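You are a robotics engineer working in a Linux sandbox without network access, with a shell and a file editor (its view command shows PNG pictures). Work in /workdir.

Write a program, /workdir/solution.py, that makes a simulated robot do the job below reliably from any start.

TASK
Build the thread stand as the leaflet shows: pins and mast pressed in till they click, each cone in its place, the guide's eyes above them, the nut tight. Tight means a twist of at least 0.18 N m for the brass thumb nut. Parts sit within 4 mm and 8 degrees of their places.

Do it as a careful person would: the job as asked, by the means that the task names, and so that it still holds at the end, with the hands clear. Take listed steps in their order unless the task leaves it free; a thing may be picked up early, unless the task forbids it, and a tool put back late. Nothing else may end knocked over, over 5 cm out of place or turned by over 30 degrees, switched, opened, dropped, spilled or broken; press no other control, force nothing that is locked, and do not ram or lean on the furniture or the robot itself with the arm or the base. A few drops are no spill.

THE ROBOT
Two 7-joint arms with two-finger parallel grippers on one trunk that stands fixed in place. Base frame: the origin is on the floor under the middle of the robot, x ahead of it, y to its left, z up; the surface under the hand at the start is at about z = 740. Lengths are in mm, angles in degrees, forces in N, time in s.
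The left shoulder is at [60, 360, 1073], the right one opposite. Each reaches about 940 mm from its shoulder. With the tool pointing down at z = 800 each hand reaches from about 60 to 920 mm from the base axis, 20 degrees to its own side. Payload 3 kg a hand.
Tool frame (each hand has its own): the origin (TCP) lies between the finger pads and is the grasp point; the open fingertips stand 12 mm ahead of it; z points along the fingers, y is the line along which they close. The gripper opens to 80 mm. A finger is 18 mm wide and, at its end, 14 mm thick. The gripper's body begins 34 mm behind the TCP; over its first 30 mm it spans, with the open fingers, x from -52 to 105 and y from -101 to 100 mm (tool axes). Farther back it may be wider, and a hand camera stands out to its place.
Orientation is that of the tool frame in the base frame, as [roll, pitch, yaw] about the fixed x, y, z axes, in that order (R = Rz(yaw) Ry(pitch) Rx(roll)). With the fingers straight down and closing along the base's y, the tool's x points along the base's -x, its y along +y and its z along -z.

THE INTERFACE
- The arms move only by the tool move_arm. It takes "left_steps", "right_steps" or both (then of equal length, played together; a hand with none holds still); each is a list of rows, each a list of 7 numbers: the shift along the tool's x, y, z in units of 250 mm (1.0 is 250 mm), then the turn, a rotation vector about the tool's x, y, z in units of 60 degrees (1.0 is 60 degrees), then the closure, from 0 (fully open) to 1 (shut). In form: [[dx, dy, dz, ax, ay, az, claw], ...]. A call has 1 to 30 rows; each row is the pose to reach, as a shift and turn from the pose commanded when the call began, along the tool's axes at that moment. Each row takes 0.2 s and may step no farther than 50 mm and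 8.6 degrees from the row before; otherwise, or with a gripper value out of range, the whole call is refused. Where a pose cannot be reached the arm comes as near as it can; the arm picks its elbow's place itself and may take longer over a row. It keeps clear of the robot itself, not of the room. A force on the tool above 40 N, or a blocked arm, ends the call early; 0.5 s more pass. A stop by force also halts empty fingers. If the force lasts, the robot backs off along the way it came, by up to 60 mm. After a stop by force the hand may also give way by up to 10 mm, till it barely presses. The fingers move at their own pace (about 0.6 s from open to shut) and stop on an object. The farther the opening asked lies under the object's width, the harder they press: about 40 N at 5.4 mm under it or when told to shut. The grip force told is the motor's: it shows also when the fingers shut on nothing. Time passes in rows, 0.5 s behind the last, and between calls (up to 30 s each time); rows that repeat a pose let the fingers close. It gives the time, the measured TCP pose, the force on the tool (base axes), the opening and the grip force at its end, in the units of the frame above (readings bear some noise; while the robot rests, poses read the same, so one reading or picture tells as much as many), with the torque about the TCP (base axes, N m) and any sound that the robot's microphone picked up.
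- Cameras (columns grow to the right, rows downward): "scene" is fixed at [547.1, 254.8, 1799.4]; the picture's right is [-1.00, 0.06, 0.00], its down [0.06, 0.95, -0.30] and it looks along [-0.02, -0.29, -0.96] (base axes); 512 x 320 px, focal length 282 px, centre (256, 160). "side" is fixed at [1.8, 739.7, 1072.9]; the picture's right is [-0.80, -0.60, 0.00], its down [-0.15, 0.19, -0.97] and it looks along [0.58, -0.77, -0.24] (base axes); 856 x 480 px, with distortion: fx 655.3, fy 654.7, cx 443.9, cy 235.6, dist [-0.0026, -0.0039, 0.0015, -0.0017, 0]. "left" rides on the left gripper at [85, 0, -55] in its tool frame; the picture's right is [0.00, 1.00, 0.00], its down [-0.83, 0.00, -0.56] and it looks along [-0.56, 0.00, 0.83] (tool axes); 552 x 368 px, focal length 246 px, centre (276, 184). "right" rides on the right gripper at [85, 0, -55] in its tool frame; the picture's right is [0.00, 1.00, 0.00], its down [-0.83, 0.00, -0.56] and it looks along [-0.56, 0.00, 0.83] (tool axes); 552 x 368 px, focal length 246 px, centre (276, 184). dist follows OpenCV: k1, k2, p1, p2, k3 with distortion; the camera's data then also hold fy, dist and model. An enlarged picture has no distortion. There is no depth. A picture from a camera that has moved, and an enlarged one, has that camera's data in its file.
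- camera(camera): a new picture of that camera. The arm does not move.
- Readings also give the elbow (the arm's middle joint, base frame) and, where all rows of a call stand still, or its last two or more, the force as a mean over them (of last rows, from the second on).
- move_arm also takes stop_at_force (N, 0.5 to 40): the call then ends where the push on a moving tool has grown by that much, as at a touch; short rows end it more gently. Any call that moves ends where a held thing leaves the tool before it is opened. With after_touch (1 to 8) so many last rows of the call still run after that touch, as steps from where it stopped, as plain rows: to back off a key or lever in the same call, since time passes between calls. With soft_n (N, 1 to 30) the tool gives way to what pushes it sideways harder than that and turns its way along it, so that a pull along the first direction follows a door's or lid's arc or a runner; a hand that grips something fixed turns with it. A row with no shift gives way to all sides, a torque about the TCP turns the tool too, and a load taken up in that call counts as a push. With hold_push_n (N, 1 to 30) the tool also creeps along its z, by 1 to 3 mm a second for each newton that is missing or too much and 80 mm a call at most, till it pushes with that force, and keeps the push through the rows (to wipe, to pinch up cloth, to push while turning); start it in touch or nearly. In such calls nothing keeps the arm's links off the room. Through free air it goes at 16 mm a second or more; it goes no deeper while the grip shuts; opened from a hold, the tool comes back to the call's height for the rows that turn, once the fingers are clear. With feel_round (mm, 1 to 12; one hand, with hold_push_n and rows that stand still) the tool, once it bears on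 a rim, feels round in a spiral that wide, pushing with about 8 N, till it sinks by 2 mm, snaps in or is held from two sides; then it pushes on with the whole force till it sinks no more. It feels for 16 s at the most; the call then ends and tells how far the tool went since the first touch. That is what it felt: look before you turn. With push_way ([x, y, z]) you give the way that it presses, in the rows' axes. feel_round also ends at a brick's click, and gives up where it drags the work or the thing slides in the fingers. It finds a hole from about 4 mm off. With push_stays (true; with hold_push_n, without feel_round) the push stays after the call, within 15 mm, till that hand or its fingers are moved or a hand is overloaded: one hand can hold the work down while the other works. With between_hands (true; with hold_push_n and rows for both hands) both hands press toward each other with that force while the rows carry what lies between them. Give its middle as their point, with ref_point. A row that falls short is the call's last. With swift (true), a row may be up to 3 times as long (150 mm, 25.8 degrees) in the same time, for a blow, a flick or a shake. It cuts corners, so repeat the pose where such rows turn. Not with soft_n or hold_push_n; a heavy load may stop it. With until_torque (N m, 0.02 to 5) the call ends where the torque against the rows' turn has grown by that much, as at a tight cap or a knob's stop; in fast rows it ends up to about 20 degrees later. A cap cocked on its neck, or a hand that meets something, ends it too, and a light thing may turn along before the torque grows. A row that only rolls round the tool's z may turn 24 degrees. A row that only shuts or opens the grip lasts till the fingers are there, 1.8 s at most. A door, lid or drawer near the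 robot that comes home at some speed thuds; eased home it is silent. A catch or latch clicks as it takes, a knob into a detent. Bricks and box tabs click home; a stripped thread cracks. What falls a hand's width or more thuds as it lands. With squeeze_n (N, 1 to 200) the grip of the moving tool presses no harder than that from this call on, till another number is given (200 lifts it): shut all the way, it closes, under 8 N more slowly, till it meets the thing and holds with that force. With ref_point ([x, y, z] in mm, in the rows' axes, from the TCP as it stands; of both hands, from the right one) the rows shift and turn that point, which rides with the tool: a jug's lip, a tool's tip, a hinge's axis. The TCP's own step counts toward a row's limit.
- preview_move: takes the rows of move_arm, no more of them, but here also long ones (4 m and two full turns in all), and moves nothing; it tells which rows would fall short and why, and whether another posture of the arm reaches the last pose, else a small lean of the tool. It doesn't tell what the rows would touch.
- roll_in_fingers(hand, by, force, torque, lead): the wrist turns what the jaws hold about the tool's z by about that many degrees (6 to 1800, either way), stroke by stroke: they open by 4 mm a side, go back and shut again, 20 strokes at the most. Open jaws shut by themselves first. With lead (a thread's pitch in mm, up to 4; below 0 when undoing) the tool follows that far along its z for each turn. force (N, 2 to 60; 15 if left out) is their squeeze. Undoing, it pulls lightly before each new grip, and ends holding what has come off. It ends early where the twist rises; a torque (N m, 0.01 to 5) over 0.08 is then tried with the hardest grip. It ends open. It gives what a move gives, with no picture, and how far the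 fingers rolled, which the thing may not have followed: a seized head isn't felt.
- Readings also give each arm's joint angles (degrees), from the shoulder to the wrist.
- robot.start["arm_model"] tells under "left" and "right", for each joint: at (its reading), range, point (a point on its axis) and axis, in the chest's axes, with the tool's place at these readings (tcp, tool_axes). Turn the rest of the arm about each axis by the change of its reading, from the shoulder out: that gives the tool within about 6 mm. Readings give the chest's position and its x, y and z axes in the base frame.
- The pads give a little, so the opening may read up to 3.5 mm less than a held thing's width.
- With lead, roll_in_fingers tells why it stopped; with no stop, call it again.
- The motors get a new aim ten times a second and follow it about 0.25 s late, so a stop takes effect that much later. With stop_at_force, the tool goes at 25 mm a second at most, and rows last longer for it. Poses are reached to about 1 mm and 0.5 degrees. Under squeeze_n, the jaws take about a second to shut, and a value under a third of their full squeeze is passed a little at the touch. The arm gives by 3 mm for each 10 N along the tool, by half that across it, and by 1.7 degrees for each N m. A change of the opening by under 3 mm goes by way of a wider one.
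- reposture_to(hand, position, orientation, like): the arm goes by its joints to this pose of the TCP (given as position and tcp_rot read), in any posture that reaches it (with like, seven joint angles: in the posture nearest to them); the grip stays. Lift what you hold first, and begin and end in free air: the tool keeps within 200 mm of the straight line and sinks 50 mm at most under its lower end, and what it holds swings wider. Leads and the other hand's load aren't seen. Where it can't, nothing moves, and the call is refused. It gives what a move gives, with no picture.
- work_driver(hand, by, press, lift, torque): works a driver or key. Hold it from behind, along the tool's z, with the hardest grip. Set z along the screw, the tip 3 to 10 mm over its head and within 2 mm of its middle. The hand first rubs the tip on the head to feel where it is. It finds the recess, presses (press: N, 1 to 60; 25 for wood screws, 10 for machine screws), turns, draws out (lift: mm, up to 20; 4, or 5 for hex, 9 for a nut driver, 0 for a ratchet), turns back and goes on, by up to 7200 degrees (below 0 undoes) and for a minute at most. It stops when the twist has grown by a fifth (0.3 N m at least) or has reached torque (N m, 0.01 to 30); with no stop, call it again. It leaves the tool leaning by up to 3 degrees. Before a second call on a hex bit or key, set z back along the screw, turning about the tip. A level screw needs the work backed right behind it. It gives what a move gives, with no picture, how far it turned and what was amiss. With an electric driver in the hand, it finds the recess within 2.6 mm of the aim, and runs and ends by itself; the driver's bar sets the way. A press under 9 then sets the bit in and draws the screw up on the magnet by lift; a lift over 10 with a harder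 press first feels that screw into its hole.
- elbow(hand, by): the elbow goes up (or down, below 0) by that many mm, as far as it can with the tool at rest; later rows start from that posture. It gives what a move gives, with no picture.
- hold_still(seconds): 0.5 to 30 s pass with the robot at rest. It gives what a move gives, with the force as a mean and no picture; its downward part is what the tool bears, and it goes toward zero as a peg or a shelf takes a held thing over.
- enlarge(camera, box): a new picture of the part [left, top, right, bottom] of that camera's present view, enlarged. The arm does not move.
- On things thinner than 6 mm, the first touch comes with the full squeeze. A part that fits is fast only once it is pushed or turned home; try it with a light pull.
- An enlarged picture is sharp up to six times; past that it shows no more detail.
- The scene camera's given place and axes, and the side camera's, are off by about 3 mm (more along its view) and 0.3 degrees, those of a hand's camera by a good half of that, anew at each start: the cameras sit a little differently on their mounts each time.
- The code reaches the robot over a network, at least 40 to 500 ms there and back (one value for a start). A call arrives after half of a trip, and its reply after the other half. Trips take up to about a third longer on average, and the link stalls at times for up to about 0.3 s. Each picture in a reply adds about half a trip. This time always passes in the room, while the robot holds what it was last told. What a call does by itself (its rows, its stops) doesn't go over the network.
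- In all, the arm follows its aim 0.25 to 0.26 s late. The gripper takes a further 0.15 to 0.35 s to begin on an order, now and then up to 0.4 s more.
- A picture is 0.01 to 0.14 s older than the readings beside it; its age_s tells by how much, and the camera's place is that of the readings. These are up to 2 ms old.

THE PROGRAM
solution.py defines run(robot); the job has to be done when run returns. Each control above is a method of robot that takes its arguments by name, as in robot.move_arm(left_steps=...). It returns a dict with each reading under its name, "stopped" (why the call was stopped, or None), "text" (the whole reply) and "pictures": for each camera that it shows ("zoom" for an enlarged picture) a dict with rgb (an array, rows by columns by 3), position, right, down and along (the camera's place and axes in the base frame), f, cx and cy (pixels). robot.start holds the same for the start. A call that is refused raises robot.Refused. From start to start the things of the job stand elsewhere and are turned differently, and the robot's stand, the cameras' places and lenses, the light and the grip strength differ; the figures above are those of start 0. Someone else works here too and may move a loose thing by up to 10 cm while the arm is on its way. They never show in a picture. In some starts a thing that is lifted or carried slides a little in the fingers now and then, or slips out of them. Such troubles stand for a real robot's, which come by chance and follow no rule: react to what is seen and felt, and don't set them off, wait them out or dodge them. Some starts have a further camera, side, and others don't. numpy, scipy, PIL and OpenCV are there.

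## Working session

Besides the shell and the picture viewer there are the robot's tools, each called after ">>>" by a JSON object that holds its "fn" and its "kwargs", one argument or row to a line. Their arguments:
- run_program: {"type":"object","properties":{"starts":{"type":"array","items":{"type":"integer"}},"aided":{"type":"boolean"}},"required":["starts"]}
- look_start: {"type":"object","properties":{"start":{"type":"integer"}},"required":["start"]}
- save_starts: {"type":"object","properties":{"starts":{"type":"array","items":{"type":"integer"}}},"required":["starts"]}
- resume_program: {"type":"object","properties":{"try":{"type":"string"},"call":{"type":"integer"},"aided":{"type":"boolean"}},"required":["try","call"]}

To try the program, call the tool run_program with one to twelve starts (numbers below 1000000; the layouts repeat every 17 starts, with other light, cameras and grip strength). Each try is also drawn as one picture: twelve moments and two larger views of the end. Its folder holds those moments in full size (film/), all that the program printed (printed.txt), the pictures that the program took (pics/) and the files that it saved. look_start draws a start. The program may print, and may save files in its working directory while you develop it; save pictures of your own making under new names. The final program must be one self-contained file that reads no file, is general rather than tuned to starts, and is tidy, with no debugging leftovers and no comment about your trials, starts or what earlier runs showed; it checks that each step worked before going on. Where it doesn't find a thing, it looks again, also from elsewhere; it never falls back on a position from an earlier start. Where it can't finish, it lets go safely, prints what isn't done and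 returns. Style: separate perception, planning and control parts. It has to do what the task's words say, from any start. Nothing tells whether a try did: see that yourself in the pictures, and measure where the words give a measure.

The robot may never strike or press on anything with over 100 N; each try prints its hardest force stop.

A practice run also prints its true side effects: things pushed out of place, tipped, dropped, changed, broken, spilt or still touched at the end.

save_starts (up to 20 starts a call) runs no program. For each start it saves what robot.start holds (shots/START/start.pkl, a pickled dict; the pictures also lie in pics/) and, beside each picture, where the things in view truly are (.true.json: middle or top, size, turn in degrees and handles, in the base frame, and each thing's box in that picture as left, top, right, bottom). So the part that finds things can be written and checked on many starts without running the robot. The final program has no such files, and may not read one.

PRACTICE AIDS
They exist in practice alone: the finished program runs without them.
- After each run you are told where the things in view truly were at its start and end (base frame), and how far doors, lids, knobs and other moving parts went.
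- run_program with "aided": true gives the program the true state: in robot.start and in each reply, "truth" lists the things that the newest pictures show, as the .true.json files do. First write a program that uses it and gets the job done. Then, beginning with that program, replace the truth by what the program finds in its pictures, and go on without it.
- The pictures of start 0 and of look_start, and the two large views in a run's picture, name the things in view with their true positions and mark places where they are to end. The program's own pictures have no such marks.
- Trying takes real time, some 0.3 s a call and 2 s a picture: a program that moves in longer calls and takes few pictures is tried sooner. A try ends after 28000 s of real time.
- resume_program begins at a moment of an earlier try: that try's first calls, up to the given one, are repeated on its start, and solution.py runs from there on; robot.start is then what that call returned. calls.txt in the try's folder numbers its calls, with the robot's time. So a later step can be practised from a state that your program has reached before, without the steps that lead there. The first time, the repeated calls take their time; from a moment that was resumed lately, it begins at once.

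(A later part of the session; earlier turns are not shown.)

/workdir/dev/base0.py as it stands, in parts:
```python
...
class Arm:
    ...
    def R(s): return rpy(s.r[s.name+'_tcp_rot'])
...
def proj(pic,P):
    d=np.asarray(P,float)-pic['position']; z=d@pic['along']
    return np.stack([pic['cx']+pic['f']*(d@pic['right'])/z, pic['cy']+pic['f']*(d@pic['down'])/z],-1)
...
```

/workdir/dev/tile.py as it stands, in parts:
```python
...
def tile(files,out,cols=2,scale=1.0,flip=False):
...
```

View /workdir/pics/t.png

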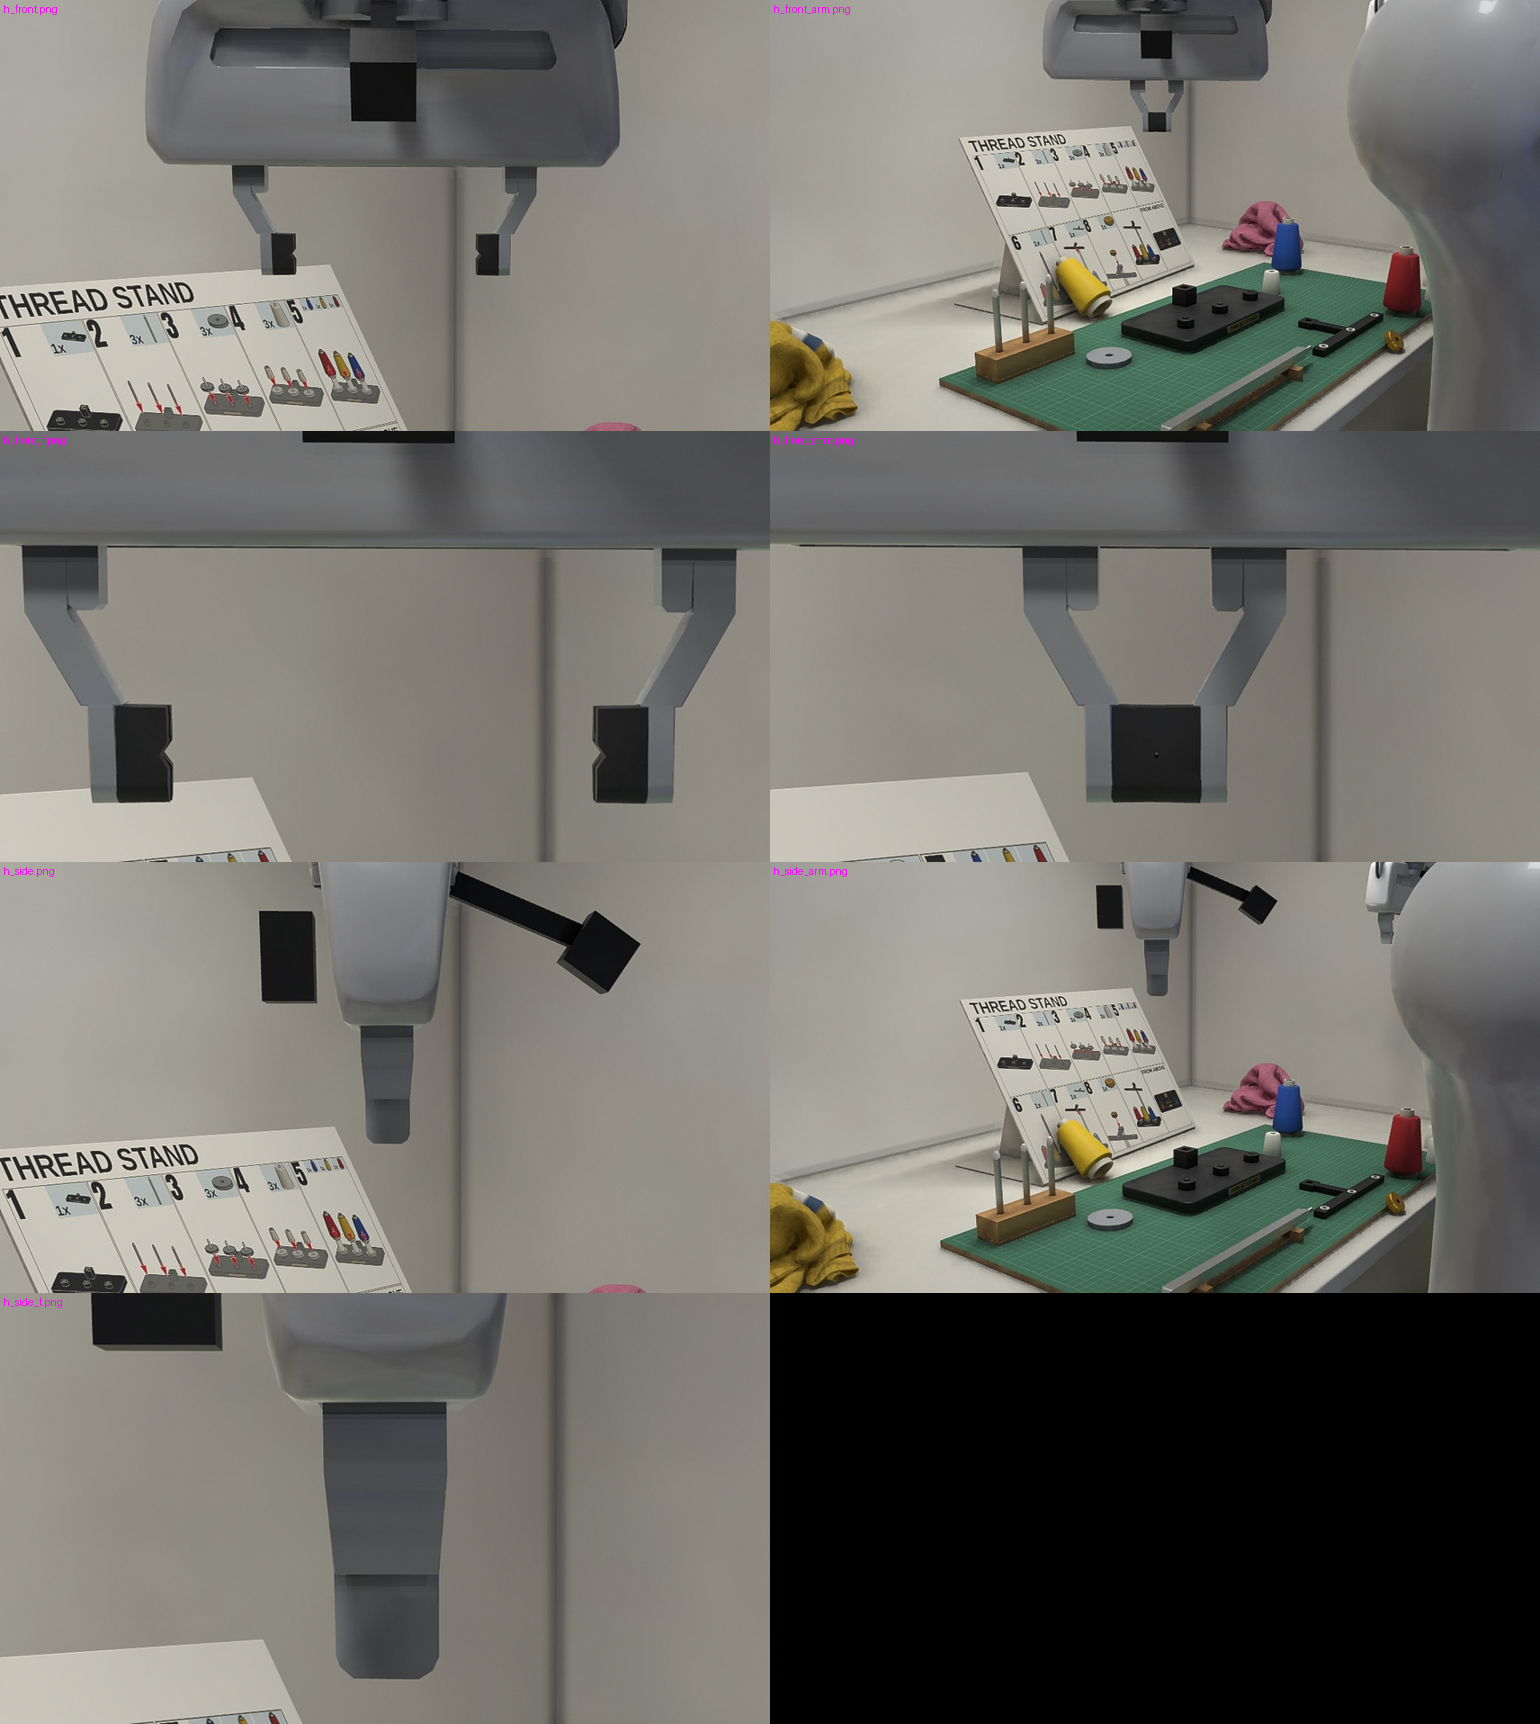

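```bash
cd /workdir; cat > dev/grid.py <<'E'
import sys; sys.path.insert(0,'dev')
from base0 import *
d='runs/004_start0/'
def rect(name,plane,ur,vr,s=4):
    pic=pickle.load(open(d+name+'.pkl','rb')); p,R=[np.array(a) for a in json.load(open(d+name+'.json'))]
    U,V=np.meshgrid(np.arange(ur[0],ur[1],1/s),np.arange(vr[0],vr[1],1/s))
    L=np.zeros(U.shape+(3,)); L[...,plane]=U; L[...,2]=V
    uv=proj(pic,L@R.T+p).astype(np.float32)-0.5
    im=cv2.remap(pic['rgb'],uv[...,0],uv[...,1],cv2.INTER_LINEAR)
    im=(255*(im/255.)**0.6).astype(np.uint8)
    for u in range(ur[0],ur[1],10):
        x=(u-ur[0])*s; im[::3,x]=(255,0,0) if u else (0,0,255)
        if u%20==0: cv2.putText(im,str(u),(x,12),0,0.4,(0,0,255))
    for v in range(vr[0],vr[1],10):
        y=(v-vr[0])*s; im[y,::3]=(255,0,0) if v else (0,0,255); cv2.putText(im,str(v),(0,y),0,0.4,(0,0,255))
    return im
a=rect('h_side',0,(-70,130),(-110,20)); b=rect('h_front',1,(-110,110),(-110,20))
cv2.imwrite('pics/t.png',np.hstack([a,b])[...,::-1])
E
python3 dev/grid.py
```

```text
(no output)
```

View /workdir/pics/t.png

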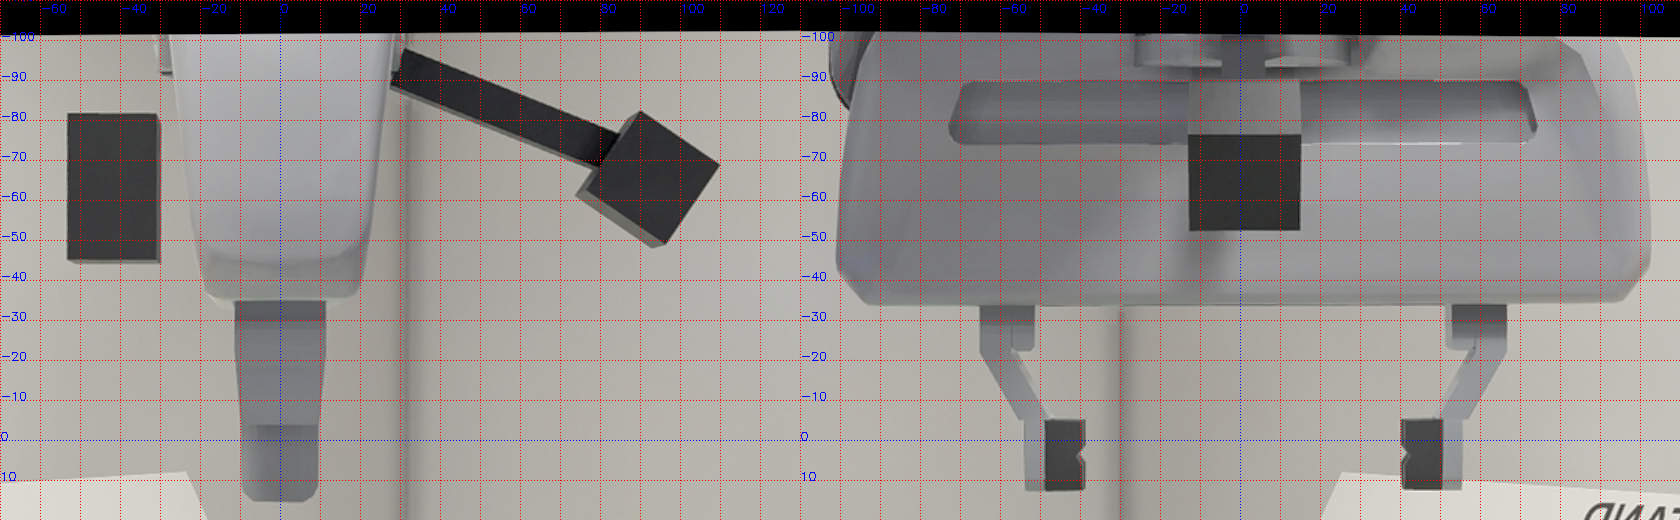

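```bash
cd /workdir
mkdir -p src; cat > src/00_geometry.py <<'E'
"""Builds the thread stand of the leaflet with two arms and their hand cameras.

Parts of the program: geometry and part models, perception, planning, control, the job.
Lengths are in mm, angles in degrees, forces in N. A pose is a 4 x 4 matrix.
"""
import itertools
from dataclasses import dataclass, field

import cv2
import numpy as np
from scipy import ndimage
from scipy.spatial.transform import Rotation

# ======================================================================================
# Geometry
# ======================================================================================

X, Y, Z = np.eye(3)


def unit(v):
    v = np.asarray(v, float)
    return v / np.maximum(np.linalg.norm(v, axis=-1, keepdims=True), 1e-12)


def norm(v):
    return float(np.linalg.norm(v))


def pose(rotation=None, position=(0, 0, 0)):
    T = np.eye(4)
    if rotation is not None:
        T[:3, :3] = rotation
    T[:3, 3] = position
    return T


def turn(axis, degrees):
    """The pose that turns about an axis through the origin."""
    return pose(cv2.Rodrigues(unit(axis) * np.radians(degrees))[0])


def shift(x=0.0, y=0.0, z=0.0):
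    return pose(None, (x, y, z))


def inverse(T):
    return pose(T[:3, :3].T, -T[:3, :3].T @ T[:3, 3])


def apply(T, points):
    return np.asarray(points, float) @ T[:3, :3].T + T[:3, 3]


def turn_vector(R):
    return Rotation.from_matrix(R[:3, :3]).as_rotvec(degrees=True)


def angle_between(a, b):
    return float(np.degrees(np.arccos(np.clip(unit(a) @ unit(b), -1, 1))))


def heading(v):
    return float(np.degrees(np.arctan2(v[1], v[0])))


def wrap(degrees, period=360.0):
    return (degrees + period / 2) % period - period / 2


def nudged(T, step, pivot):
    """T shifted by step[:3] and turned about the pivot by step[3:] (radians)."""
    R = cv2.Rodrigues(np.asarray(step[3:], float))[0]
    return pose(R @ T[:3, :3], R @ (T[:3, 3] - pivot) + pivot + step[:3])


def swing(a, b):
    """The smallest turn that takes direction a to direction b."""
    axis = np.cross(a, b)
    if norm(axis) < 1e-9:
        axis = np.cross(a, X if abs(a[0]) < 0.9 else Y)
    return turn(axis, angle_between(a, b))


def between(A, B, share):
    """The pose that share of the way from A to B."""
    step = np.radians(turn_vector(A[:3, :3].T @ B[:3, :3])) * share
    return pose(A[:3, :3] @ cv2.Rodrigues(step)[0], A[:3, 3] + share * (B[:3, 3] - A[:3, 3]))


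def gap(A, B):
    """Distance and angle between two poses."""
    return norm(A[:3, 3] - B[:3, 3]), norm(turn_vector(A[:3, :3].T @ B[:3, :3]))


def _span(p, d, low, high):
    """The range of t in which p + t d lies between low and high."""
    d = np.where(np.abs(d) < 1e-9, 1e-9, d)
    a, b = (low - p) / d, (high - p) / d
    return np.minimum(a, b), np.maximum(a, b)


class Box:
    def __init__(self, xs, ys, zs):
        self.low, self.high = np.array([xs, ys, zs], float).T

    def distance(self, p):
        d = np.maximum(self.low - p, p - self.high)
        return np.linalg.norm(np.maximum(d, 0), axis=-1) + np.minimum(d.max(-1), 0)

    def blocks(self, p, d, skin):
        """Whether the lines from p to p + d pass through the box, deeper than skin."""
        a, b = _span(p, d, self.low + skin, self.high - skin)
        return np.maximum(a.max(-1), 0) < np.minimum(b.min(-1), 1)

    def surface(self, step):
        axes = [np.linspace(a, b, int(np.ceil((b - a) / step)) + 1) for a, b in zip(self.low, self.high)]
        p = np.stack(np.meshgrid(*axes), -1).reshape(-1, 3)
        return p[self.distance(p) > -1e-6]


class Frustum:
    """A solid round the z axis (or a parallel to it), of radius r0 at z0 and r1 at z1."""

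    def __init__(self, z0, z1, r0, r1=None, centre=(0, 0)):
        self.z0, self.z1, self.r0 = z0, z1, r0
        self.r1 = r0 if r1 is None else r1
        self.slope = (self.r1 - r0) / (z1 - z0)
        self.centre = np.array(centre, float)

    def radius(self, z):
        return self.r0 + self.slope * (np.clip(z, self.z0, self.z1) - self.z0)

    def distance(self, p):
        z = p[..., 2]
        out = np.hypot(p[..., 0] - self.centre[0], p[..., 1] - self.centre[1]) - self.radius(z)
        up = np.maximum(self.z0 - z, z - self.z1)
        return np.hypot(np.maximum(out, 0), np.maximum(up, 0)) + np.minimum(np.maximum(out, up), 0)

    def blocks(self, p, d, skin):
        t0, t1 = _span(p[..., 2], d[..., 2], self.z0 + skin, self.z1 - skin)
        t0, t1 = np.maximum(t0, 0), np.minimum(t1, 1)
        q, e = p[..., :2] - self.centre, d[..., :2]
        r, dr = self.r0 - skin + self.slope * (p[..., 2] - self.z0), self.slope * d[..., 2]
        a, b, c = (e * e).sum(-1) - dr * dr, (q * e).sum(-1) - r * dr, (q * q).sum(-1) - r * r
        nearest = np.clip(-b / np.where(np.abs(a) < 1e-9, 1e-9, a), t0, np.maximum(t0, t1))
        return (t0 < t1) & (np.min([(a * t + 2 * b) * t + c for t in (t0, t1, nearest)], 0) < 0)

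    def surface(self, step):
        levels = [(z, self.radius(z)) for z in np.linspace(self.z0, self.z1, int(np.ceil((self.z1 - self.z0) / step)) + 1)]
        levels += [(z, r) for z, rim in (levels[0], levels[-1]) for r in np.arange(0, rim - step / 2, step)]
        return np.vstack([ring(z, r, self.centre, max(6, int(2 * np.pi * r / step)))[0] for z, r in levels])

    def outline(self, eye, step):
        """Points and directions of the two lines at which the mantle turns away from the eye."""
        e = eye[:2] - self.centre
        reach = (self.r0 + self.slope * (eye[2] - self.z0)) / max(norm(e), 1e-6)
        if abs(reach) >= 0.995:
            return np.zeros((0, 3)), np.zeros((0, 3))
        lines = []
        for side in (-1, 1):
            a = np.arctan2(e[1], e[0]) + side * np.arccos(reach)
            way = np.array([np.cos(a), np.sin(a)])
            lines.append(segment([*(self.centre + self.r0 * way), self.z0], [*(self.centre + self.r1 * way), self.z1], step))
        return joined(lines)


def ring(z, r, centre=(0, 0), count=36):
    """Points and directions of a level circle."""
    a = (np.arange(count) + 0.5) * 2 * np.pi / count
    c, s = np.cos(a), np.sin(a)
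    return np.c_[centre[0] + r * c, centre[1] + r * s, np.full(count, float(z))], np.c_[-s, c, 0 * a]


def segment(a, b, step):
    a, b = np.array(a, float), np.array(b, float)
    count = max(2, int(round(norm(b - a) / step)))
    share = (np.arange(count)[:, None] + 0.5) / count
    return a + share * (b - a), np.tile(unit(b - a), (count, 1))


def rectangle(xs, ys, z, step, corner=0.0):
    """Points and directions of a level rectangle, without its corners."""
    (x0, x1), (y0, y1), c = xs, ys, corner
    return joined([segment((x0 + c, y, z), (x1 - c, y, z), step) for y in ys]
                  + [segment((x, y0 + c, z), (x, y1 - c, z), step) for x in xs])


def joined(lines):
    return np.vstack([p for p, _ in lines]), np.vstack([t for _, t in lines])

E
cat > dev/meas.py <<'E'
import sys,pickle
exec(open('/workdir/src/00_geometry.py').read())
def load(n): return pickle.load(open(n+'.pkl','rb'))
def proj(pic,P):
    d=np.asarray(P,float)-pic['position']; z=d@pic['along']
    return np.stack([pic['cx']+pic['f']*(d@pic['right'])/z, pic['cy']+pic['f']*(d@pic['down'])/z],-1)
def back(pic,u,v,z):
    d=pic['along']+(u-pic['cx'])/pic['f']*pic['right']+(v-pic['cy'])/pic['f']*pic['down']
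    return pic['position']+d*(z-pic['position'][2])/d[2]
def profile(pic,P0,P1,z,n=0.02):
    P0=np.array([*P0,z]);P1=np.array([*P1,z]); L=norm(P1-P0); s=np.arange(0,L,n)
    side=np.cross(unit(P1-P0),Z); v=0
    for o in np.linspace(-.3,.3,5):
        uv=proj(pic,P0+o*side+s[:,None]*unit(P1-P0))-0.5
        v=v+np.stack([ndimage.map_coordinates(np.sqrt(pic['rgb'][...,c].astype(float)),uv.T[::-1],order=1) for c in range(3)],-1)/5
    g=np.linalg.norm(ndimage.gaussian_filter1d(v,4,axis=0,order=1),axis=1)/n
    k=[i for i in range(1,len(g)-1) if g[i]>g[i-1] and g[i]>=g[i+1] and g[i]>1.5]
    return [(round(s[i]-L/2,2),round(g[i],1)) for i in k]
def cross(name,u,v,z,half):
    pic=load('/workdir/runs/003_start3/'+name); u,v=552-u,368-v
    P=back(pic,u,v,z); print(name,'centre',P.round(2),'cam',pic['position'])
    print('  x',[(float(a),float(b)) for a,b in profile(pic,P[:2]-[half,0],P[:2]+[half,0],z)])
    print('  y',[(float(a),float(b)) for a,b in profile(pic,P[:2]-[0,half],P[:2]+[0,half],z)])
if __name__=='__main__':
    cross('a_boss_top',273,152,773,14)
    cross('a_sock_top',264,203,793,17)
    cross('b_guide_hub',267,201,759,14)
    cross('c_disc',270,182,757,30)
    cross('d_cone_top',261,183,851,30)
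    cross('d_ins_top',257,182,787,18)
    cross('d_nut_top',258,186,754,16)
    cross('b_mast_tip',353,247,759,8)
    cross('b_mast_tip',262,176,773,30)
    cross('b_mast_foot',250,180,775,14)
E
python3 dev/meas.py
```

```text
a_boss_top centre [571.41 121.3  773.  ] cam [565.8 121.1 971.1]
  x [(-12.9, 2.4), (-12.32, 25.5), (-11.82, 28.2), (-5.68, 1.8), (-5.36, 28.9), (-4.34, 17.1), (-3.98, 2.7), (-3.66, 1.7), (1.4, 1.8), (1.62, 1.8), (2.08, 1.9), (2.28, 2.5), (2.6, 6.5), (3.16, 9.8), (4.18, 15.2), (4.9, 1.7), (5.24, 29.5), (5.52, 1.8), (11.72, 21.1), (12.18, 20.7)]
  y [(-12.56, 1.6), (-12.22, 19.1), (-11.8, 31.4), (-5.3, 35.6), (-4.98, 1.7), (-4.34, 3.3), (-4.08, 27.4), (-3.76, 1.5), (-1.12, 1.5), (-0.84, 1.7), (-0.58, 1.7), (1.22, 1.8), (1.6, 1.8), (1.9, 1.6), (2.44, 2.1), (2.82, 2.1), (3.36, 2.8), (4.04, 18.8), (4.3, 10.0), (5.26, 33.3), (11.52, 2.3), (11.78, 35.5), (12.2, 25.7)]
a_sock_top centre [507.54 122.33 793.  ] cam [510.3 121.  992.7]
  x [(-16.82, 3.8), (-16.16, 11.5), (-14.4, 3.8), (-14.02, 5.0), (-13.4, 6.7), (-13.02, 4.1), (-12.38, 16.1), (-8.18, 3.2), (-7.8, 12.8), (-6.68, 4.2), (-6.36, 5.8), (-5.56, 3.7), (-5.22, 24.7), (-4.98, 2.9), (2.62, 2.3), (3.1, 3.2), (3.58, 7.1), (3.94, 6.6), (4.22, 16.6), (4.46, 1.5), (4.62, 2.7), (5.0, 2.5), (5.2, 2.7), (5.42, 3.3), (5.78, 16.3), (6.5, 7.7), (6.76, 2.2), (7.04, 2.6), (7.7, 12.2), (12.22, 18.9), (12.78, 16.0), (13.22, 2.2)]
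  y [(-15.2, 1.8), (-12.86, 12.5), (-12.2, 18.4), (-11.8, 1.6), (-11.44, 1.8), (-7.66, 10.0), (-6.52, 6.2), (-6.02, 5.0), (-5.56, 29.7), (-5.3, 2.4), (-1.54, 1.6), (0.12, 1.8), (0.46, 1.9), (3.9, 1.7), (5.46, 14.1), (5.78, 3.2), (6.22, 6.7), (6.68, 4.6), (7.86, 11.1), (12.02, 2.0), (12.4, 17.0), (13.02, 19.0)]
b_guide_hub centre [429.65  76.58 759.  ] cam [430.3  75.6 939.9]
  x [(-11.76, 1.9), (-11.42, 18.1), (-10.76, 11.6), (-10.54, 15.1), (-4.94, 17.3), (-4.5, 2.2), (-4.08, 10.7), (-1.3, 3.3), (-0.86, 4.4), (2.9, 7.1), (3.32, 7.3), (3.54, 2.6), (3.72, 1.8), (3.98, 26.6), (4.82, 15.1), (10.42, 14.9), (10.76, 9.6), (11.06, 1.9), (12.16, 1.8), (12.72, 1.9), (12.94, 1.9)]
  y [(-13.72, 2.8), (-12.88, 4.4), (-10.94, 7.4), (-10.72, 7.1), (-10.4, 15.2), (-5.18, 2.8), (-4.8, 15.8), (-4.22, 9.1), (-3.96, 1.8), (1.36, 2.6), (1.74, 2.4), (2.18, 1.5), (4.1, 7.9), (4.32, 3.8), (4.52, 2.2), (4.92, 16.1), (5.48, 1.6), (10.16, 2.7), (10.52, 17.9), (10.88, 10.8), (12.46, 2.3), (12.78, 3.3), (13.38, 2.0)]
c_disc centre [526.2  300.74 757.  ] cam [524.9 299.5 957.6]
  x [(-27.8, 9.6), (-27.4, 15.3), (-5.7, 10.0), (-4.56, 22.4), (1.28, 1.7), (1.94, 2.7), (3.42, 4.0), (3.94, 2.0), (4.38, 27.5), (5.5, 8.2), (27.24, 9.3), (27.64, 16.3)]
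  y [(-29.22, 2.0), (-28.9, 2.3), (-28.52, 2.4), (-27.8, 20.1), (-27.42, 15.3), (-5.7, 12.5), (-4.56, 25.2), (-1.28, 3.0), (0.04, 1.9), (0.4, 2.0), (3.98, 1.7), (4.38, 27.9), (5.48, 9.1), (27.22, 14.2), (27.62, 18.3), (28.0, 2.5)]
d_cone_top centre [ 547.77 -121.83  851.  ] cam [ 547.5 -124.2 1051.5]
  x [(-26.8, 10.4), (-26.42, 8.2), (-20.16, 7.3), (-19.62, 14.1), (-18.04, 2.0), (-17.34, 1.8), (-16.94, 18.0), (-16.66, 2.3), (-9.9, 9.0), (-9.5, 38.7), (-9.08, 2.0), (-7.08, 2.2), (-6.66, 62.5), (-6.24, 4.9), (-0.36, 3.3), (0.0, 6.2), (3.82, 1.5), (6.24, 8.0), (6.64, 65.3), (7.06, 2.3), (9.06, 1.6), (9.46, 17.7), (9.88, 9.1), (16.94, 10.3), (18.66, 1.5), (19.44, 7.2), (19.8, 10.4), (20.04, 1.8), (25.86, 8.0), (26.36, 7.3)]
  y [(-24.74, 2.2), (-24.2, 2.0), (-23.22, 2.5), (-20.2, 6.2), (-17.38, 2.0), (-17.14, 19.5), (-16.86, 2.3), (-11.12, 1.5), (-10.06, 8.8), (-9.52, 41.6), (-9.24, 3.8), (-7.12, 5.6), (-6.82, 69.0), (-6.42, 11.8), (-5.16, 2.0), (-4.66, 1.5), (1.3, 1.5), (6.12, 4.8), (6.52, 59.5), (6.92, 4.7), (9.06, 3.0), (9.32, 31.9), (9.7, 12.4), (16.74, 15.5), (17.0, 1.8), (18.68, 8.1), (21.26, 3.1), (21.86, 2.1), (27.68, 3.3), (28.26, 3.5)]
d_ins_top centre [ 614.82 -243.98  787.  ] cam [ 614.3 -246.   987.5]
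  x [(-15.16, 1.7), (-14.38, 7.2), (-14.02, 6.3), (-13.02, 13.7), (-12.3, 3.8), (-10.44, 13.4), (-4.82, 1.8), (-4.58, 28.1), (-3.92, 45.5), (-3.62, 2.8), (-2.32, 2.1), (-2.0, 1.5), (-0.68, 6.0), (0.58, 5.7), (0.92, 1.6), (1.24, 1.5), (2.56, 4.8), (2.92, 1.6), (3.46, 2.9), (3.74, 35.6), (4.26, 1.9), (4.5, 38.5), (10.46, 8.7), (12.22, 3.6), (12.9, 22.8), (15.0, 1.5)]
  y [(-16.56, 4.5), (-15.36, 7.5), (-13.54, 1.9), (-13.28, 27.1), (-12.9, 2.1), (-10.44, 15.3), (-4.5, 24.1), (-4.1, 40.6), (-3.84, 1.9), (-3.52, 1.7), (-3.24, 1.6), (-3.0, 2.4), (-2.54, 2.7), (-2.14, 1.7), (-1.94, 1.6), (-1.48, 1.6), (-0.86, 5.1), (0.42, 5.4), (1.02, 1.7), (1.96, 3.4), (2.14, 3.5), (2.62, 2.0), (3.3, 3.2), (3.56, 42.3), (4.6, 26.7), (10.46, 5.7), (12.2, 4.1), (12.74, 28.5), (12.96, 2.9), (13.2, 2.5), (14.82, 2.0)]
d_nut_top centre [ 418.65 -287.55  754.  ] cam [ 417.3 -288.3  933.9]
  x [(-15.9, 3.1), (-14.86, 2.0), (-14.22, 4.0), (-13.54, 8.3), (-12.64, 10.2), (-12.36, 3.3), (-10.46, 2.0), (-3.44, 8.4), (-3.12, 47.6), (-2.8, 3.5), (-2.46, 1.7), (-2.16, 3.6), (-1.94, 1.9), (-1.22, 4.9), (-0.9, 4.2), (-0.34, 4.8), (0.44, 5.1), (0.66, 2.6), (0.96, 3.9), (1.14, 3.3), (1.34, 3.6), (1.68, 2.4), (1.9, 3.3), (2.04, 1.8), (2.24, 3.0), (2.42, 2.4), (2.66, 3.5), (3.02, 47.3), (3.42, 10.9), (12.42, 3.5), (12.7, 18.8), (13.62, 9.5), (15.88, 3.1)]
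  y [(-15.88, 7.6), (-13.62, 24.9), (-13.02, 1.7), (-12.7, 16.7), (-12.46, 3.9), (-10.88, 2.0), (-3.44, 10.2), (-3.14, 41.7), (-2.9, 4.2), (-2.58, 3.9), (-2.02, 3.9), (-1.64, 2.7), (-1.18, 4.0), (-0.94, 3.9), (-0.66, 4.9), (-0.16, 2.1), (0.32, 5.6), (0.74, 2.0), (0.88, 2.1), (1.08, 2.9), (1.22, 1.7), (1.5, 2.6), (1.66, 2.2), (1.94, 2.2), (2.32, 2.3), (2.54, 3.0), (2.74, 4.9), (3.04, 52.1), (3.34, 12.3), (3.68, 3.3), (10.62, 1.8), (10.96, 2.3), (11.18, 1.7), (11.42, 4.7), (12.14, 2.4), (12.38, 2.9), (12.72, 3.5), (13.56, 14.9)]
b_mast_tip centre [369.35 159.6  759.  ] cam [377.5 170.6 949.4]
  x [(-7.78, 9.0), (-6.12, 2.7), (-5.82, 32.9), (-3.52, 30.6), (-2.9, 14.9), (-0.8, 1.7), (-0.48, 1.9), (-0.02, 2.0), (0.54, 6.4), (1.14, 3.1), (1.5, 1.7), (3.1, 5.8), (3.42, 52.2), (4.14, 2.0), (4.62, 1.6), (5.68, 29.9), (6.08, 12.9), (6.56, 3.2), (7.46, 1.9), (7.72, 1.5)]
  y [(-6.16, 2.1), (-5.82, 33.7), (-5.38, 1.5), (-4.04, 2.7), (-3.56, 23.8), (-2.82, 12.2), (-2.1, 1.8), (-1.44, 1.8), (-0.02, 3.8), (0.48, 2.7), (1.26, 2.0), (3.1, 2.4), (3.42, 41.7), (4.08, 1.8), (5.68, 30.2)]
b_mast_tip centre [378.23 171.05 773.  ] cam [377.5 170.6 949.4]
  x [(-22.36, 69.2), (-17.92, 6.5), (-17.56, 7.4), (-17.04, 2.0), (-16.74, 1.7), (-16.42, 2.5), (-16.1, 1.9), (-15.24, 4.0), (-14.96, 9.4), (-6.76, 1.6), (-5.9, 3.0), (-5.5, 2.6), (-4.38, 8.4), (-4.04, 45.6), (-3.66, 4.1), (-3.32, 24.2), (-2.9, 6.2), (3.1, 7.5), (3.38, 23.9), (3.98, 30.0), (5.96, 3.7), (6.78, 1.8), (8.02, 7.3), (8.7, 6.5), (17.48, 3.7), (17.86, 5.4), (20.52, 62.3)]
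  y [(-26.92, 1.8), (-18.7, 2.2), (-18.24, 1.7), (-17.92, 1.9), (-17.12, 1.7), (-16.84, 31.0), (-15.42, 15.1), (-14.88, 5.0), (-14.44, 6.1), (-13.92, 1.9), (-13.44, 2.9), (-12.48, 1.6), (-11.94, 2.2), (-11.44, 2.3), (-10.96, 2.1), (-10.48, 2.6), (-9.94, 2.8), (-9.46, 2.5), (-8.98, 2.4), (-8.5, 2.9), (-8.0, 5.2), (-7.52, 5.4), (-7.02, 5.7), (-6.54, 11.1), (-6.04, 9.3), (-5.5, 4.6), (-5.06, 19.4), (-4.36, 2.3), (-3.78, 3.4), (-3.12, 7.7), (-2.68, 2.3), (1.98, 1.8), (2.42, 1.7), (3.2, 3.1), (3.88, 16.7), (4.44, 16.1), (5.02, 21.4), (5.42, 4.3)]
b_mast_foot centre [378.1  423.03 775.  ] cam [375.2 420.8 948.4]
  x [(-9.34, 3.6), (-8.94, 5.6), (-8.28, 2.7), (-6.06, 40.6), (-5.72, 6.7), (-5.36, 20.8), (-4.88, 10.0), (4.74, 1.8), (5.12, 6.9), (5.4, 26.9), (5.92, 34.3), (7.6, 7.8), (8.28, 5.9), (9.06, 1.9)]
  y [(-13.78, 1.6), (-13.26, 2.3), (9.56, 9.1), (9.84, 4.3), (10.8, 12.2), (11.1, 9.3), (11.46, 3.2), (11.74, 6.0), (12.12, 3.0), (12.38, 31.7)]
```

```bash
cd /workdir; cat > src/20_edges.py <<'E'
# ======================================================================================
# Perception: pictures, and the fit of a model's edges to them
# ======================================================================================


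class View:
    """A picture with its camera. blockers are (pose, shape) pairs that may hide things."""

    def __init__(self, picture, mount_error=np.eye(4), blockers=()):
        axes = np.c_[picture["right"], picture["down"], picture["along"]]
        u, _, v = np.linalg.svd(axes)
        self.told = pose(u @ v, picture["position"])
        self.camera = self.told @ mount_error
        self.f, self.centre = float(picture["f"]), np.array([picture["cx"], picture["cy"]], float)
        self.rgb = np.asarray(picture["rgb"], np.uint8)
        self.blockers = list(blockers)
        self.tone = cv2.GaussianBlur(np.sqrt(self.rgb.astype(np.float32) + 12), (0, 0), 0.7)

    @property
    def eye(self):
        return self.camera[:3, 3]

    def local(self, points):
        return (np.asarray(points, float) - self.eye) @ self.camera[:3, :3]

    def project(self, points):
        q = self.local(points)
        return self.centre + self.f * q[..., :2] / np.maximum(q[..., 2:], 1e-3)

    def scale(self, point):
        """Pixels per mm at that point."""
        return self.f / max(self.local(point)[2], 1.0)

    def ray(self, pixels):
        q = (np.asarray(pixels, float) - self.centre) / self.f
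        return unit(np.concatenate([q, np.ones_like(q[..., :1])], -1) @ self.camera[:3, :3].T)

    def at_height(self, pixels, z):
        d = self.ray(pixels)
        return self.eye + d * ((z - self.eye[2]) / np.minimum(d[..., 2:], -1e-3))

    def shows(self, points, border=2):
        """Whether the points lie in the picture, with no blocker before them."""
        u = self.project(points)
        seen = ((u > border) & (u < np.array(self.rgb.shape[1::-1]) - border)).all(-1)
        for T, shape in self.blockers:
            back = inverse(T)
            seen &= ~shape.hides(apply(back, points), apply(back, self.eye), skin=-0.5)
        return seen


def sample(image, pixels):
    """The image's values at these places; pixel i covers i to i + 1."""
    u = (np.asarray(pixels) - 0.5).astype(np.float32)
    flat = u.reshape(-1, 2)
    count = len(flat)
    flat = np.vstack([flat, np.zeros((-count % 1024, 2), np.float32)]).reshape(-1, 1024, 2)
    values = cv2.remap(image, flat[..., 0], flat[..., 1], cv2.INTER_LINEAR, borderMode=cv2.BORDER_REPLICATE)
    return values.reshape(-1, *image.shape[2:])[:count].reshape(u.shape[:-1] + image.shape[2:])


class EdgeSearch:
    """The edges that a view shows across the model's edges, up to reach pixels away."""

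    def __init__(self, shape, T, view, reach, pivot):
        points, ways = shape.edges(apply(inverse(T), view.eye))
        points, ways = apply(T, points), ways @ T[:3, :3].T
        self.expected = len(points)
        seen = view.shows(points)
        points, ways = points[seen], ways[seen]
        self.points, self.count = points, len(points)
        if not self.count:
            return
        u = view.project(points)
        along = unit(view.project(points + 0.1 * ways) - u)
        across = np.c_[-along[:, 1], along[:, 0]]
        self.offsets = np.arange(-np.ceil(reach) - 2, np.ceil(reach) + 2.1, 1.0)
        line = u[:, None] + self.offsets[:, None] * across[:, None]
        strips = [sample(view.tone, line + s * along[:, None]) for s in (-1.5, 0, 1.5)]
        steep = np.linalg.norm(np.gradient(sum(strips) / 3, axis=1), axis=-1)
        slant = np.linalg.norm(strips[2] - strips[0], axis=-1) / 3
        left, middle, right = steep[:, :-2], steep[:, 1:-1], steep[:, 2:]
        strength = np.maximum(middle - 1.2 * slant[:, 1:-1] - 0.04, 0) * ((middle > left) & (middle >= right))
        self.strength = strength / (strength + 0.15)
        self.places = self.offsets[1:-1] + np.clip((left - right) / (2 * np.minimum(left - 2 * middle + right, -1e-9)), -0.5, 0.5)
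        q = view.local(points)
        inward = -(across * q[:, :2]).sum(1) / q[:, 2]
        g = (np.c_[across, inward] * (view.f / q[:, 2:])) @ view.camera[:3, :3].T
        self.jacobian = np.c_[g, np.cross(points - pivot, g)]

    def pull(self, step, blur):
        """Normal equations that draw the model, moved by step, to the edges near it."""
        miss = self.places - (self.jacobian @ step)[:, None]
        share = self.strength * np.exp(-0.5 * (miss / blur) ** 2)
        share /= share.sum(1, keepdims=True) + 0.15
        weighted = self.jacobian.T / blur ** 2
        return (weighted * share.sum(1)) @ self.jacobian, weighted @ (share * miss).sum(1)

    def support(self, blur=1.2):
        return (self.strength * np.exp(-0.5 * (self.places / blur) ** 2)).max(1)


@dataclass
class Fit:
    T: np.ndarray
    score: float            # share of the model's visible edges that the pictures bear out
    seen: float             # share of its edges that lie in the pictures, unhidden
    firmness: np.ndarray    # information matrix of a shift and a turn about the shape's middle


def prior(shift_sigma, turn_sigma, axes=np.eye(3)):
    """An information matrix from standard deviations along and about these axes."""
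    weights = 1 / np.r_[np.broadcast_to(shift_sigma, 3), np.radians(np.broadcast_to(turn_sigma, 3))] ** 2
    frame = np.kron(np.eye(2), axes[:3, :3])
    return frame @ np.diag(weights) @ frame.T


def difference(T, T0, shape):
    """The step, about the shape's middle, that leads from T0 to T."""
    return np.r_[apply(T, shape.middle) - apply(T0, shape.middle), np.radians(turn_vector(T[:3, :3] @ T0[:3, :3].T))]


def fit_edges(shape, T0, views, reach, belief=None, finest=0.8):
    """The pose near T0 at which the shape's edges lie on those of the views.

    reach is how far off T0 may be; belief is the information matrix that holds it to T0.
    """
    belief = prior(50, 30) if belief is None else belief
    T = T0
    blur = max(reach * max(v.scale(apply(T0, shape.middle)) for v in views) / 2, finest)
    rounds = 0
    firmness = np.zeros((6, 6))
    while rounds < 2:
        rounds += blur <= finest
        pivot = apply(T, shape.middle)
        searches = [s for s in (EdgeSearch(shape, T, v, 2.5 * blur + 1, pivot) for v in views) if s.count]
        if not searches:
            return Fit(T0, 0.0, 0.0, firmness)
        step, off = np.zeros(6), difference(T, T0, shape)
        for _ in range(5):
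            pulls = [s.pull(step, blur) for s in searches]
            firmness = sum(h for h, _ in pulls)
            step = step + np.linalg.solve(firmness + belief, sum(g for _, g in pulls) - belief @ (off + step))
        T = nudged(T, step, pivot)
        blur = max(blur / 1.6, finest)
    return Fit(T, *edge_score(shape, T, views), firmness)


def edge_score(shape, T, views):
    searches = [EdgeSearch(shape, T, v, 3, T[:3, 3]) for v in views]
    count = sum(s.count for s in searches)
    support = sum(s.support().sum() for s in searches if s.count)
    return support / (count + 5), count / max(sum(s.expected for s in searches), 1)

E
cat > src/10_shape.py <<'E'
class Shape:
    """A rigid thing: solids for hiding and for clearance, and the edges that pictures show."""

    def __init__(self, solids, lines=(), mantles=(), step=3.0):
        self.solids, self.mantles, self.step = list(solids), list(mantles), step
        self.lines = joined(lines) if len(lines) else (np.zeros((0, 3)), np.zeros((0, 3)))
        self.points = self.surface(7.0)
        self.middle = (self.points.min(0) + self.points.max(0)) / 2
        self.radius = float(np.linalg.norm(self.points - self.middle, axis=1).max())

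    def surface(self, step):
        points = np.vstack([s.surface(step) for s in self.solids])
        return points[self.distance(points) > -0.5]

    def distance(self, points):
        return np.min([s.distance(points) for s in self.solids], 0)

    def hides(self, points, eye, skin=0.3):
        return np.any([s.blocks(points, eye - points, skin) for s in self.solids], 0)

    def edges(self, eye):
        """Points and directions of the edges that are seen from the eye."""
        points, ways = joined([self.lines] + [m.outline(eye, self.step) for m in self.mantles])
        seen = ~self.hides(points, eye)
        return points[seen], ways[seen]


E
cat > dev/lib.py <<'E'
import glob,pickle,json,sys,os,time
for _f in sorted(glob.glob('/workdir/src/*.py')):
    exec(compile(open(_f).read(),_f,'exec'))
def load(n): return pickle.load(open(n if n.endswith('.pkl') else n+'.pkl','rb'))
def draw(view,items,s=2,gamma=0.7):
    im=cv2.resize((255*(view.rgb/255.)**gamma).astype(np.uint8),None,fx=s,fy=s,interpolation=cv2.INTER_CUBIC)
    for shape,T in items:
        e=EdgeSearch(shape,T,view,3,T[:3,3])
        if not e.count: continue
        for u,w in zip(view.project(e.points),e.support()):
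            cv2.circle(im,(int((u[0]*s-.5)*16),int((u[1]*s-.5)*16)),14,(0,255,255) if w>0.35 else (255,0,0),-1,cv2.LINE_AA,4)
    return im
def show(ims,cols=2,out='/workdir/pics/t.png'):
    h=max(i.shape[0] for i in ims); w=max(i.shape[1] for i in ims)
    W=np.zeros((h*((len(ims)+cols-1)//cols),w*cols,3),np.uint8)
    for k,i in enumerate(ims): W[(k//cols)*h:(k//cols)*h+i.shape[0],(k%cols)*w:(k%cols)*w+i.shape[1]]=i
    cv2.imwrite(out,W[...,::-1])
np.set_printoptions(precision=2,suppress=True,linewidth=170)
E
cat > dev/basefit.py <<'E'
exec(open('/workdir/dev/lib.py').read())
from scipy.optimize import least_squares
def mk(d):
    pitch,by,bz,sy,sz,pz,L,W,rb,rc,so,si=d
    cs=[(k*pitch,by) for k in (-1,0,1)]
    solids=[Box((-L,L),(-W,W),(0,pz)),Box((-13,13),(sy-13,sy+13),(pz-1,sz))]+[Frustum(pz-1,bz,12,centre=c) for c in cs]
    lines=[rectangle((-L,L),(-W,W),pz,5,14),rectangle((-so,so),(sy-so,sy+so),sz,2.5,1),rectangle((-si,si),(sy-si,sy+si),sz,2,1.5)]
    lines+=[ring(bz,r,c,n) for c in cs for r,n in((rb,30),(rc,24))]
    s=Shape(solids,lines); s.middle=np.array([0,0,22.]); return s
d=np.array([80,-22,25,38,44,15,125,62.5,11.7,5.2,12.5,7.7])
T=shift(573,-50,749)@turn(Z,-90)
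pics={h:[load(f'runs/004_start0/cal_{h}_{k}') for k in range(8)] for h in('left','right')}
C={h:np.zeros(6) for h in pics}
for it in range(5):
    S=mk(d); data=[]
    for h in pics:
        for p in pics[h]:
            v=View(p,nudged(np.eye(4),C[h],np.zeros(3)))
            f=fit_edges(S,T,[v],4 if it<2 else 1,prior(5,1))
            e=EdgeSearch(S,f.T,v,3,f.T[:3,3])
            w=e.strength*np.exp(-.5*(e.places/1.5)**2); k=w.argmax(1); ok=w.max(1)>.3
            allp=apply(f.T,S.lines[0]); idx=np.array([np.argmin(np.linalg.norm(allp-q,axis=1)) for q in e.points])
            u=v.project(e.points); al=unit(v.project(e.points+.1*(S.lines[1][idx]@f.T[:3,:3].T))-u); n=np.c_[-al[:,1],al[:,0]]
            tgt=u+n*e.places[np.arange(len(k)),k][:,None]
            data.append((h,v,idx[ok],tgt[ok],n[ok],f))
    def lines(d):
        pitch,by,bz,sy,sz,pz,L,W,rb,rc,so,si=d0
        return mk(d).lines[0]
    d0=d.copy(); P0=mk(d).lines[0]; dP=np.stack([(mk(d+1e-3*e).lines[0]-P0)/1e-3 for e in np.eye(12)],-1)
    def res(x,split=False):
        Tn=nudged(T,x[:6],T[:3,3]); P=apply(Tn,P0+dP@x[18:]); out=[]
        for h,v,idx,tgt,n,f in data:
            v.camera=v.told@nudged(np.eye(4),x[6:12] if h=='left' else x[12:18],np.zeros(3))
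            out.append(((v.project(P[idx])-tgt)*n).sum(1))
        if split: return out
        return np.r_[np.concatenate(out),x[18+4]*100,x[18:]*0.1]
    r=least_squares(res,np.r_[np.zeros(6),C['left'],C['right'],np.zeros(12)],loss='soft_l1',f_scale=.5,x_scale='jac')
    x=r.x; o=res(x,True); T=nudged(T,x[:6],T[:3,3]); C={'left':x[6:12],'right':x[12:18]}; d=d+x[18:]
    print(d,T[:3,3],turn_vector(T),np.std(np.concatenate(o)))
for h in C: print(h,C[h][:3],np.degrees(C[h][3:]))
S=mk(d)
for h,v,*_ in data:
    f=fit_edges(S,T,[v],1,prior([5,5,.01],[.01,.01,1])); print(h,difference(f.T,T,S)*[1,1,1,57,57,57],round(f.score,2))
show([draw(data[k][1],[(S,T)],1.5) for k in (0,1,3,5)])
for h in pics:
    for p in pics[h][:4]:
        M=inverse(pose(p['R'],p['tcp']))@View(p).told; print(h,M[:3,3],turn_vector(M))
E
time python3 dev/basefit.py
```

```text
[ 79.96 -21.98  26.49  37.83  44.    15.33 124.58  62.13  11.52   4.91  12.33   7.73] [572.88 -49.34 751.75] [ -0.11   0.31 -90.05] 2.441368896218826
[ 80.06 -22.17  25.84  37.35  44.    14.69 124.6   62.11  11.49   4.85  12.16   7.63] [573.03 -49.28 752.82] [ -0.45   0.57 -89.99] 1.1315749819581022
[ 80.16 -22.25  24.97  37.04  44.    13.81 124.74  62.14  11.49   4.82  11.99   7.53] [573.09 -49.29 753.68] [ -0.4    0.56 -90.  ] 0.8718273633204481
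[ 80.23 -22.29  24.82  36.99  44.    13.73 124.82  62.17  11.5    4.8   11.97   7.51] [573.1  -49.3  753.74] [ -0.41   0.56 -90.  ] 0.8736823162931427
[ 80.26 -22.3   24.77  36.99  44.    13.72 124.85  62.18  11.5    4.79  11.98   7.51] [573.1  -49.3  753.75] [ -0.41   0.56 -90.  ] 0.8738128206900597
left [-2.11  0.22 -3.07] [ 0.05 -0.09  0.09]
right [-1.2  -0.39 -2.38] [0.16 0.15 0.11]
left [ 0.04 -0.    0.    0.   -0.    0.11] 0.63
left [-0.05  0.19 -0.    0.    0.   -0.02] 0.73
left [ 0.05 -0.06  0.    0.    0.   -0.04] 0.73
left [-0.37  0.31 -0.   -0.    0.   -0.04] 0.56
left [-0.56 -0.27  0.    0.   -0.   -0.02] 0.55
left [-0.31 -0.49  0.   -0.    0.    0.01] 0.69
left [-0.16 -0.2   0.    0.    0.    0.01] 0.63
left [-0.44  0.1   0.   -0.    0.    0.1 ] 0.63
right [ 0.13 -0.06  0.    0.   -0.    0.14] 0.61
right [-0.06  0.01  0.    0.    0.   -0.03] 0.71
right [-0.   -0.09 -0.    0.   -0.   -0.07] 0.73
right [ 0.44 -0.31 -0.   -0.   -0.   -0.08] 0.54
right [ 0.25  0.45 -0.    0.   -0.   -0.01] 0.51
right [ 0.22  0.25  0.   -0.   -0.    0.  ] 0.67
right [ 0.18  0.38 -0.    0.    0.    0.03] 0.61
right [ 0.2  -0.27 -0.   -0.    0.    0.05] 0.6
left [ 85.5    0.21 -54.7 ] [-26.84 -26.86  87.02]
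left [ 85.66   0.2  -54.4 ] [-26.85 -26.88  87.03]
left [ 85.29   0.2  -54.13] [-26.77 -26.75  87.05]
left [ 84.94   0.49 -54.52] [-26.81 -26.84  87.11]
right [ 84.5   -0.05 -56.  ] [-26.9  -26.74  87.13]
right [ 85.42   0.7  -56.01] [-26.83 -26.83  87.07]
right [ 84.74   0.13 -55.46] [-26.76 -26.77  87.04]
right [ 84.73  -0.26 -56.17] [-26.84 -26.77  87.18]
real	0m4.361s
user	0m5.603s
sys	0m0.200s
```

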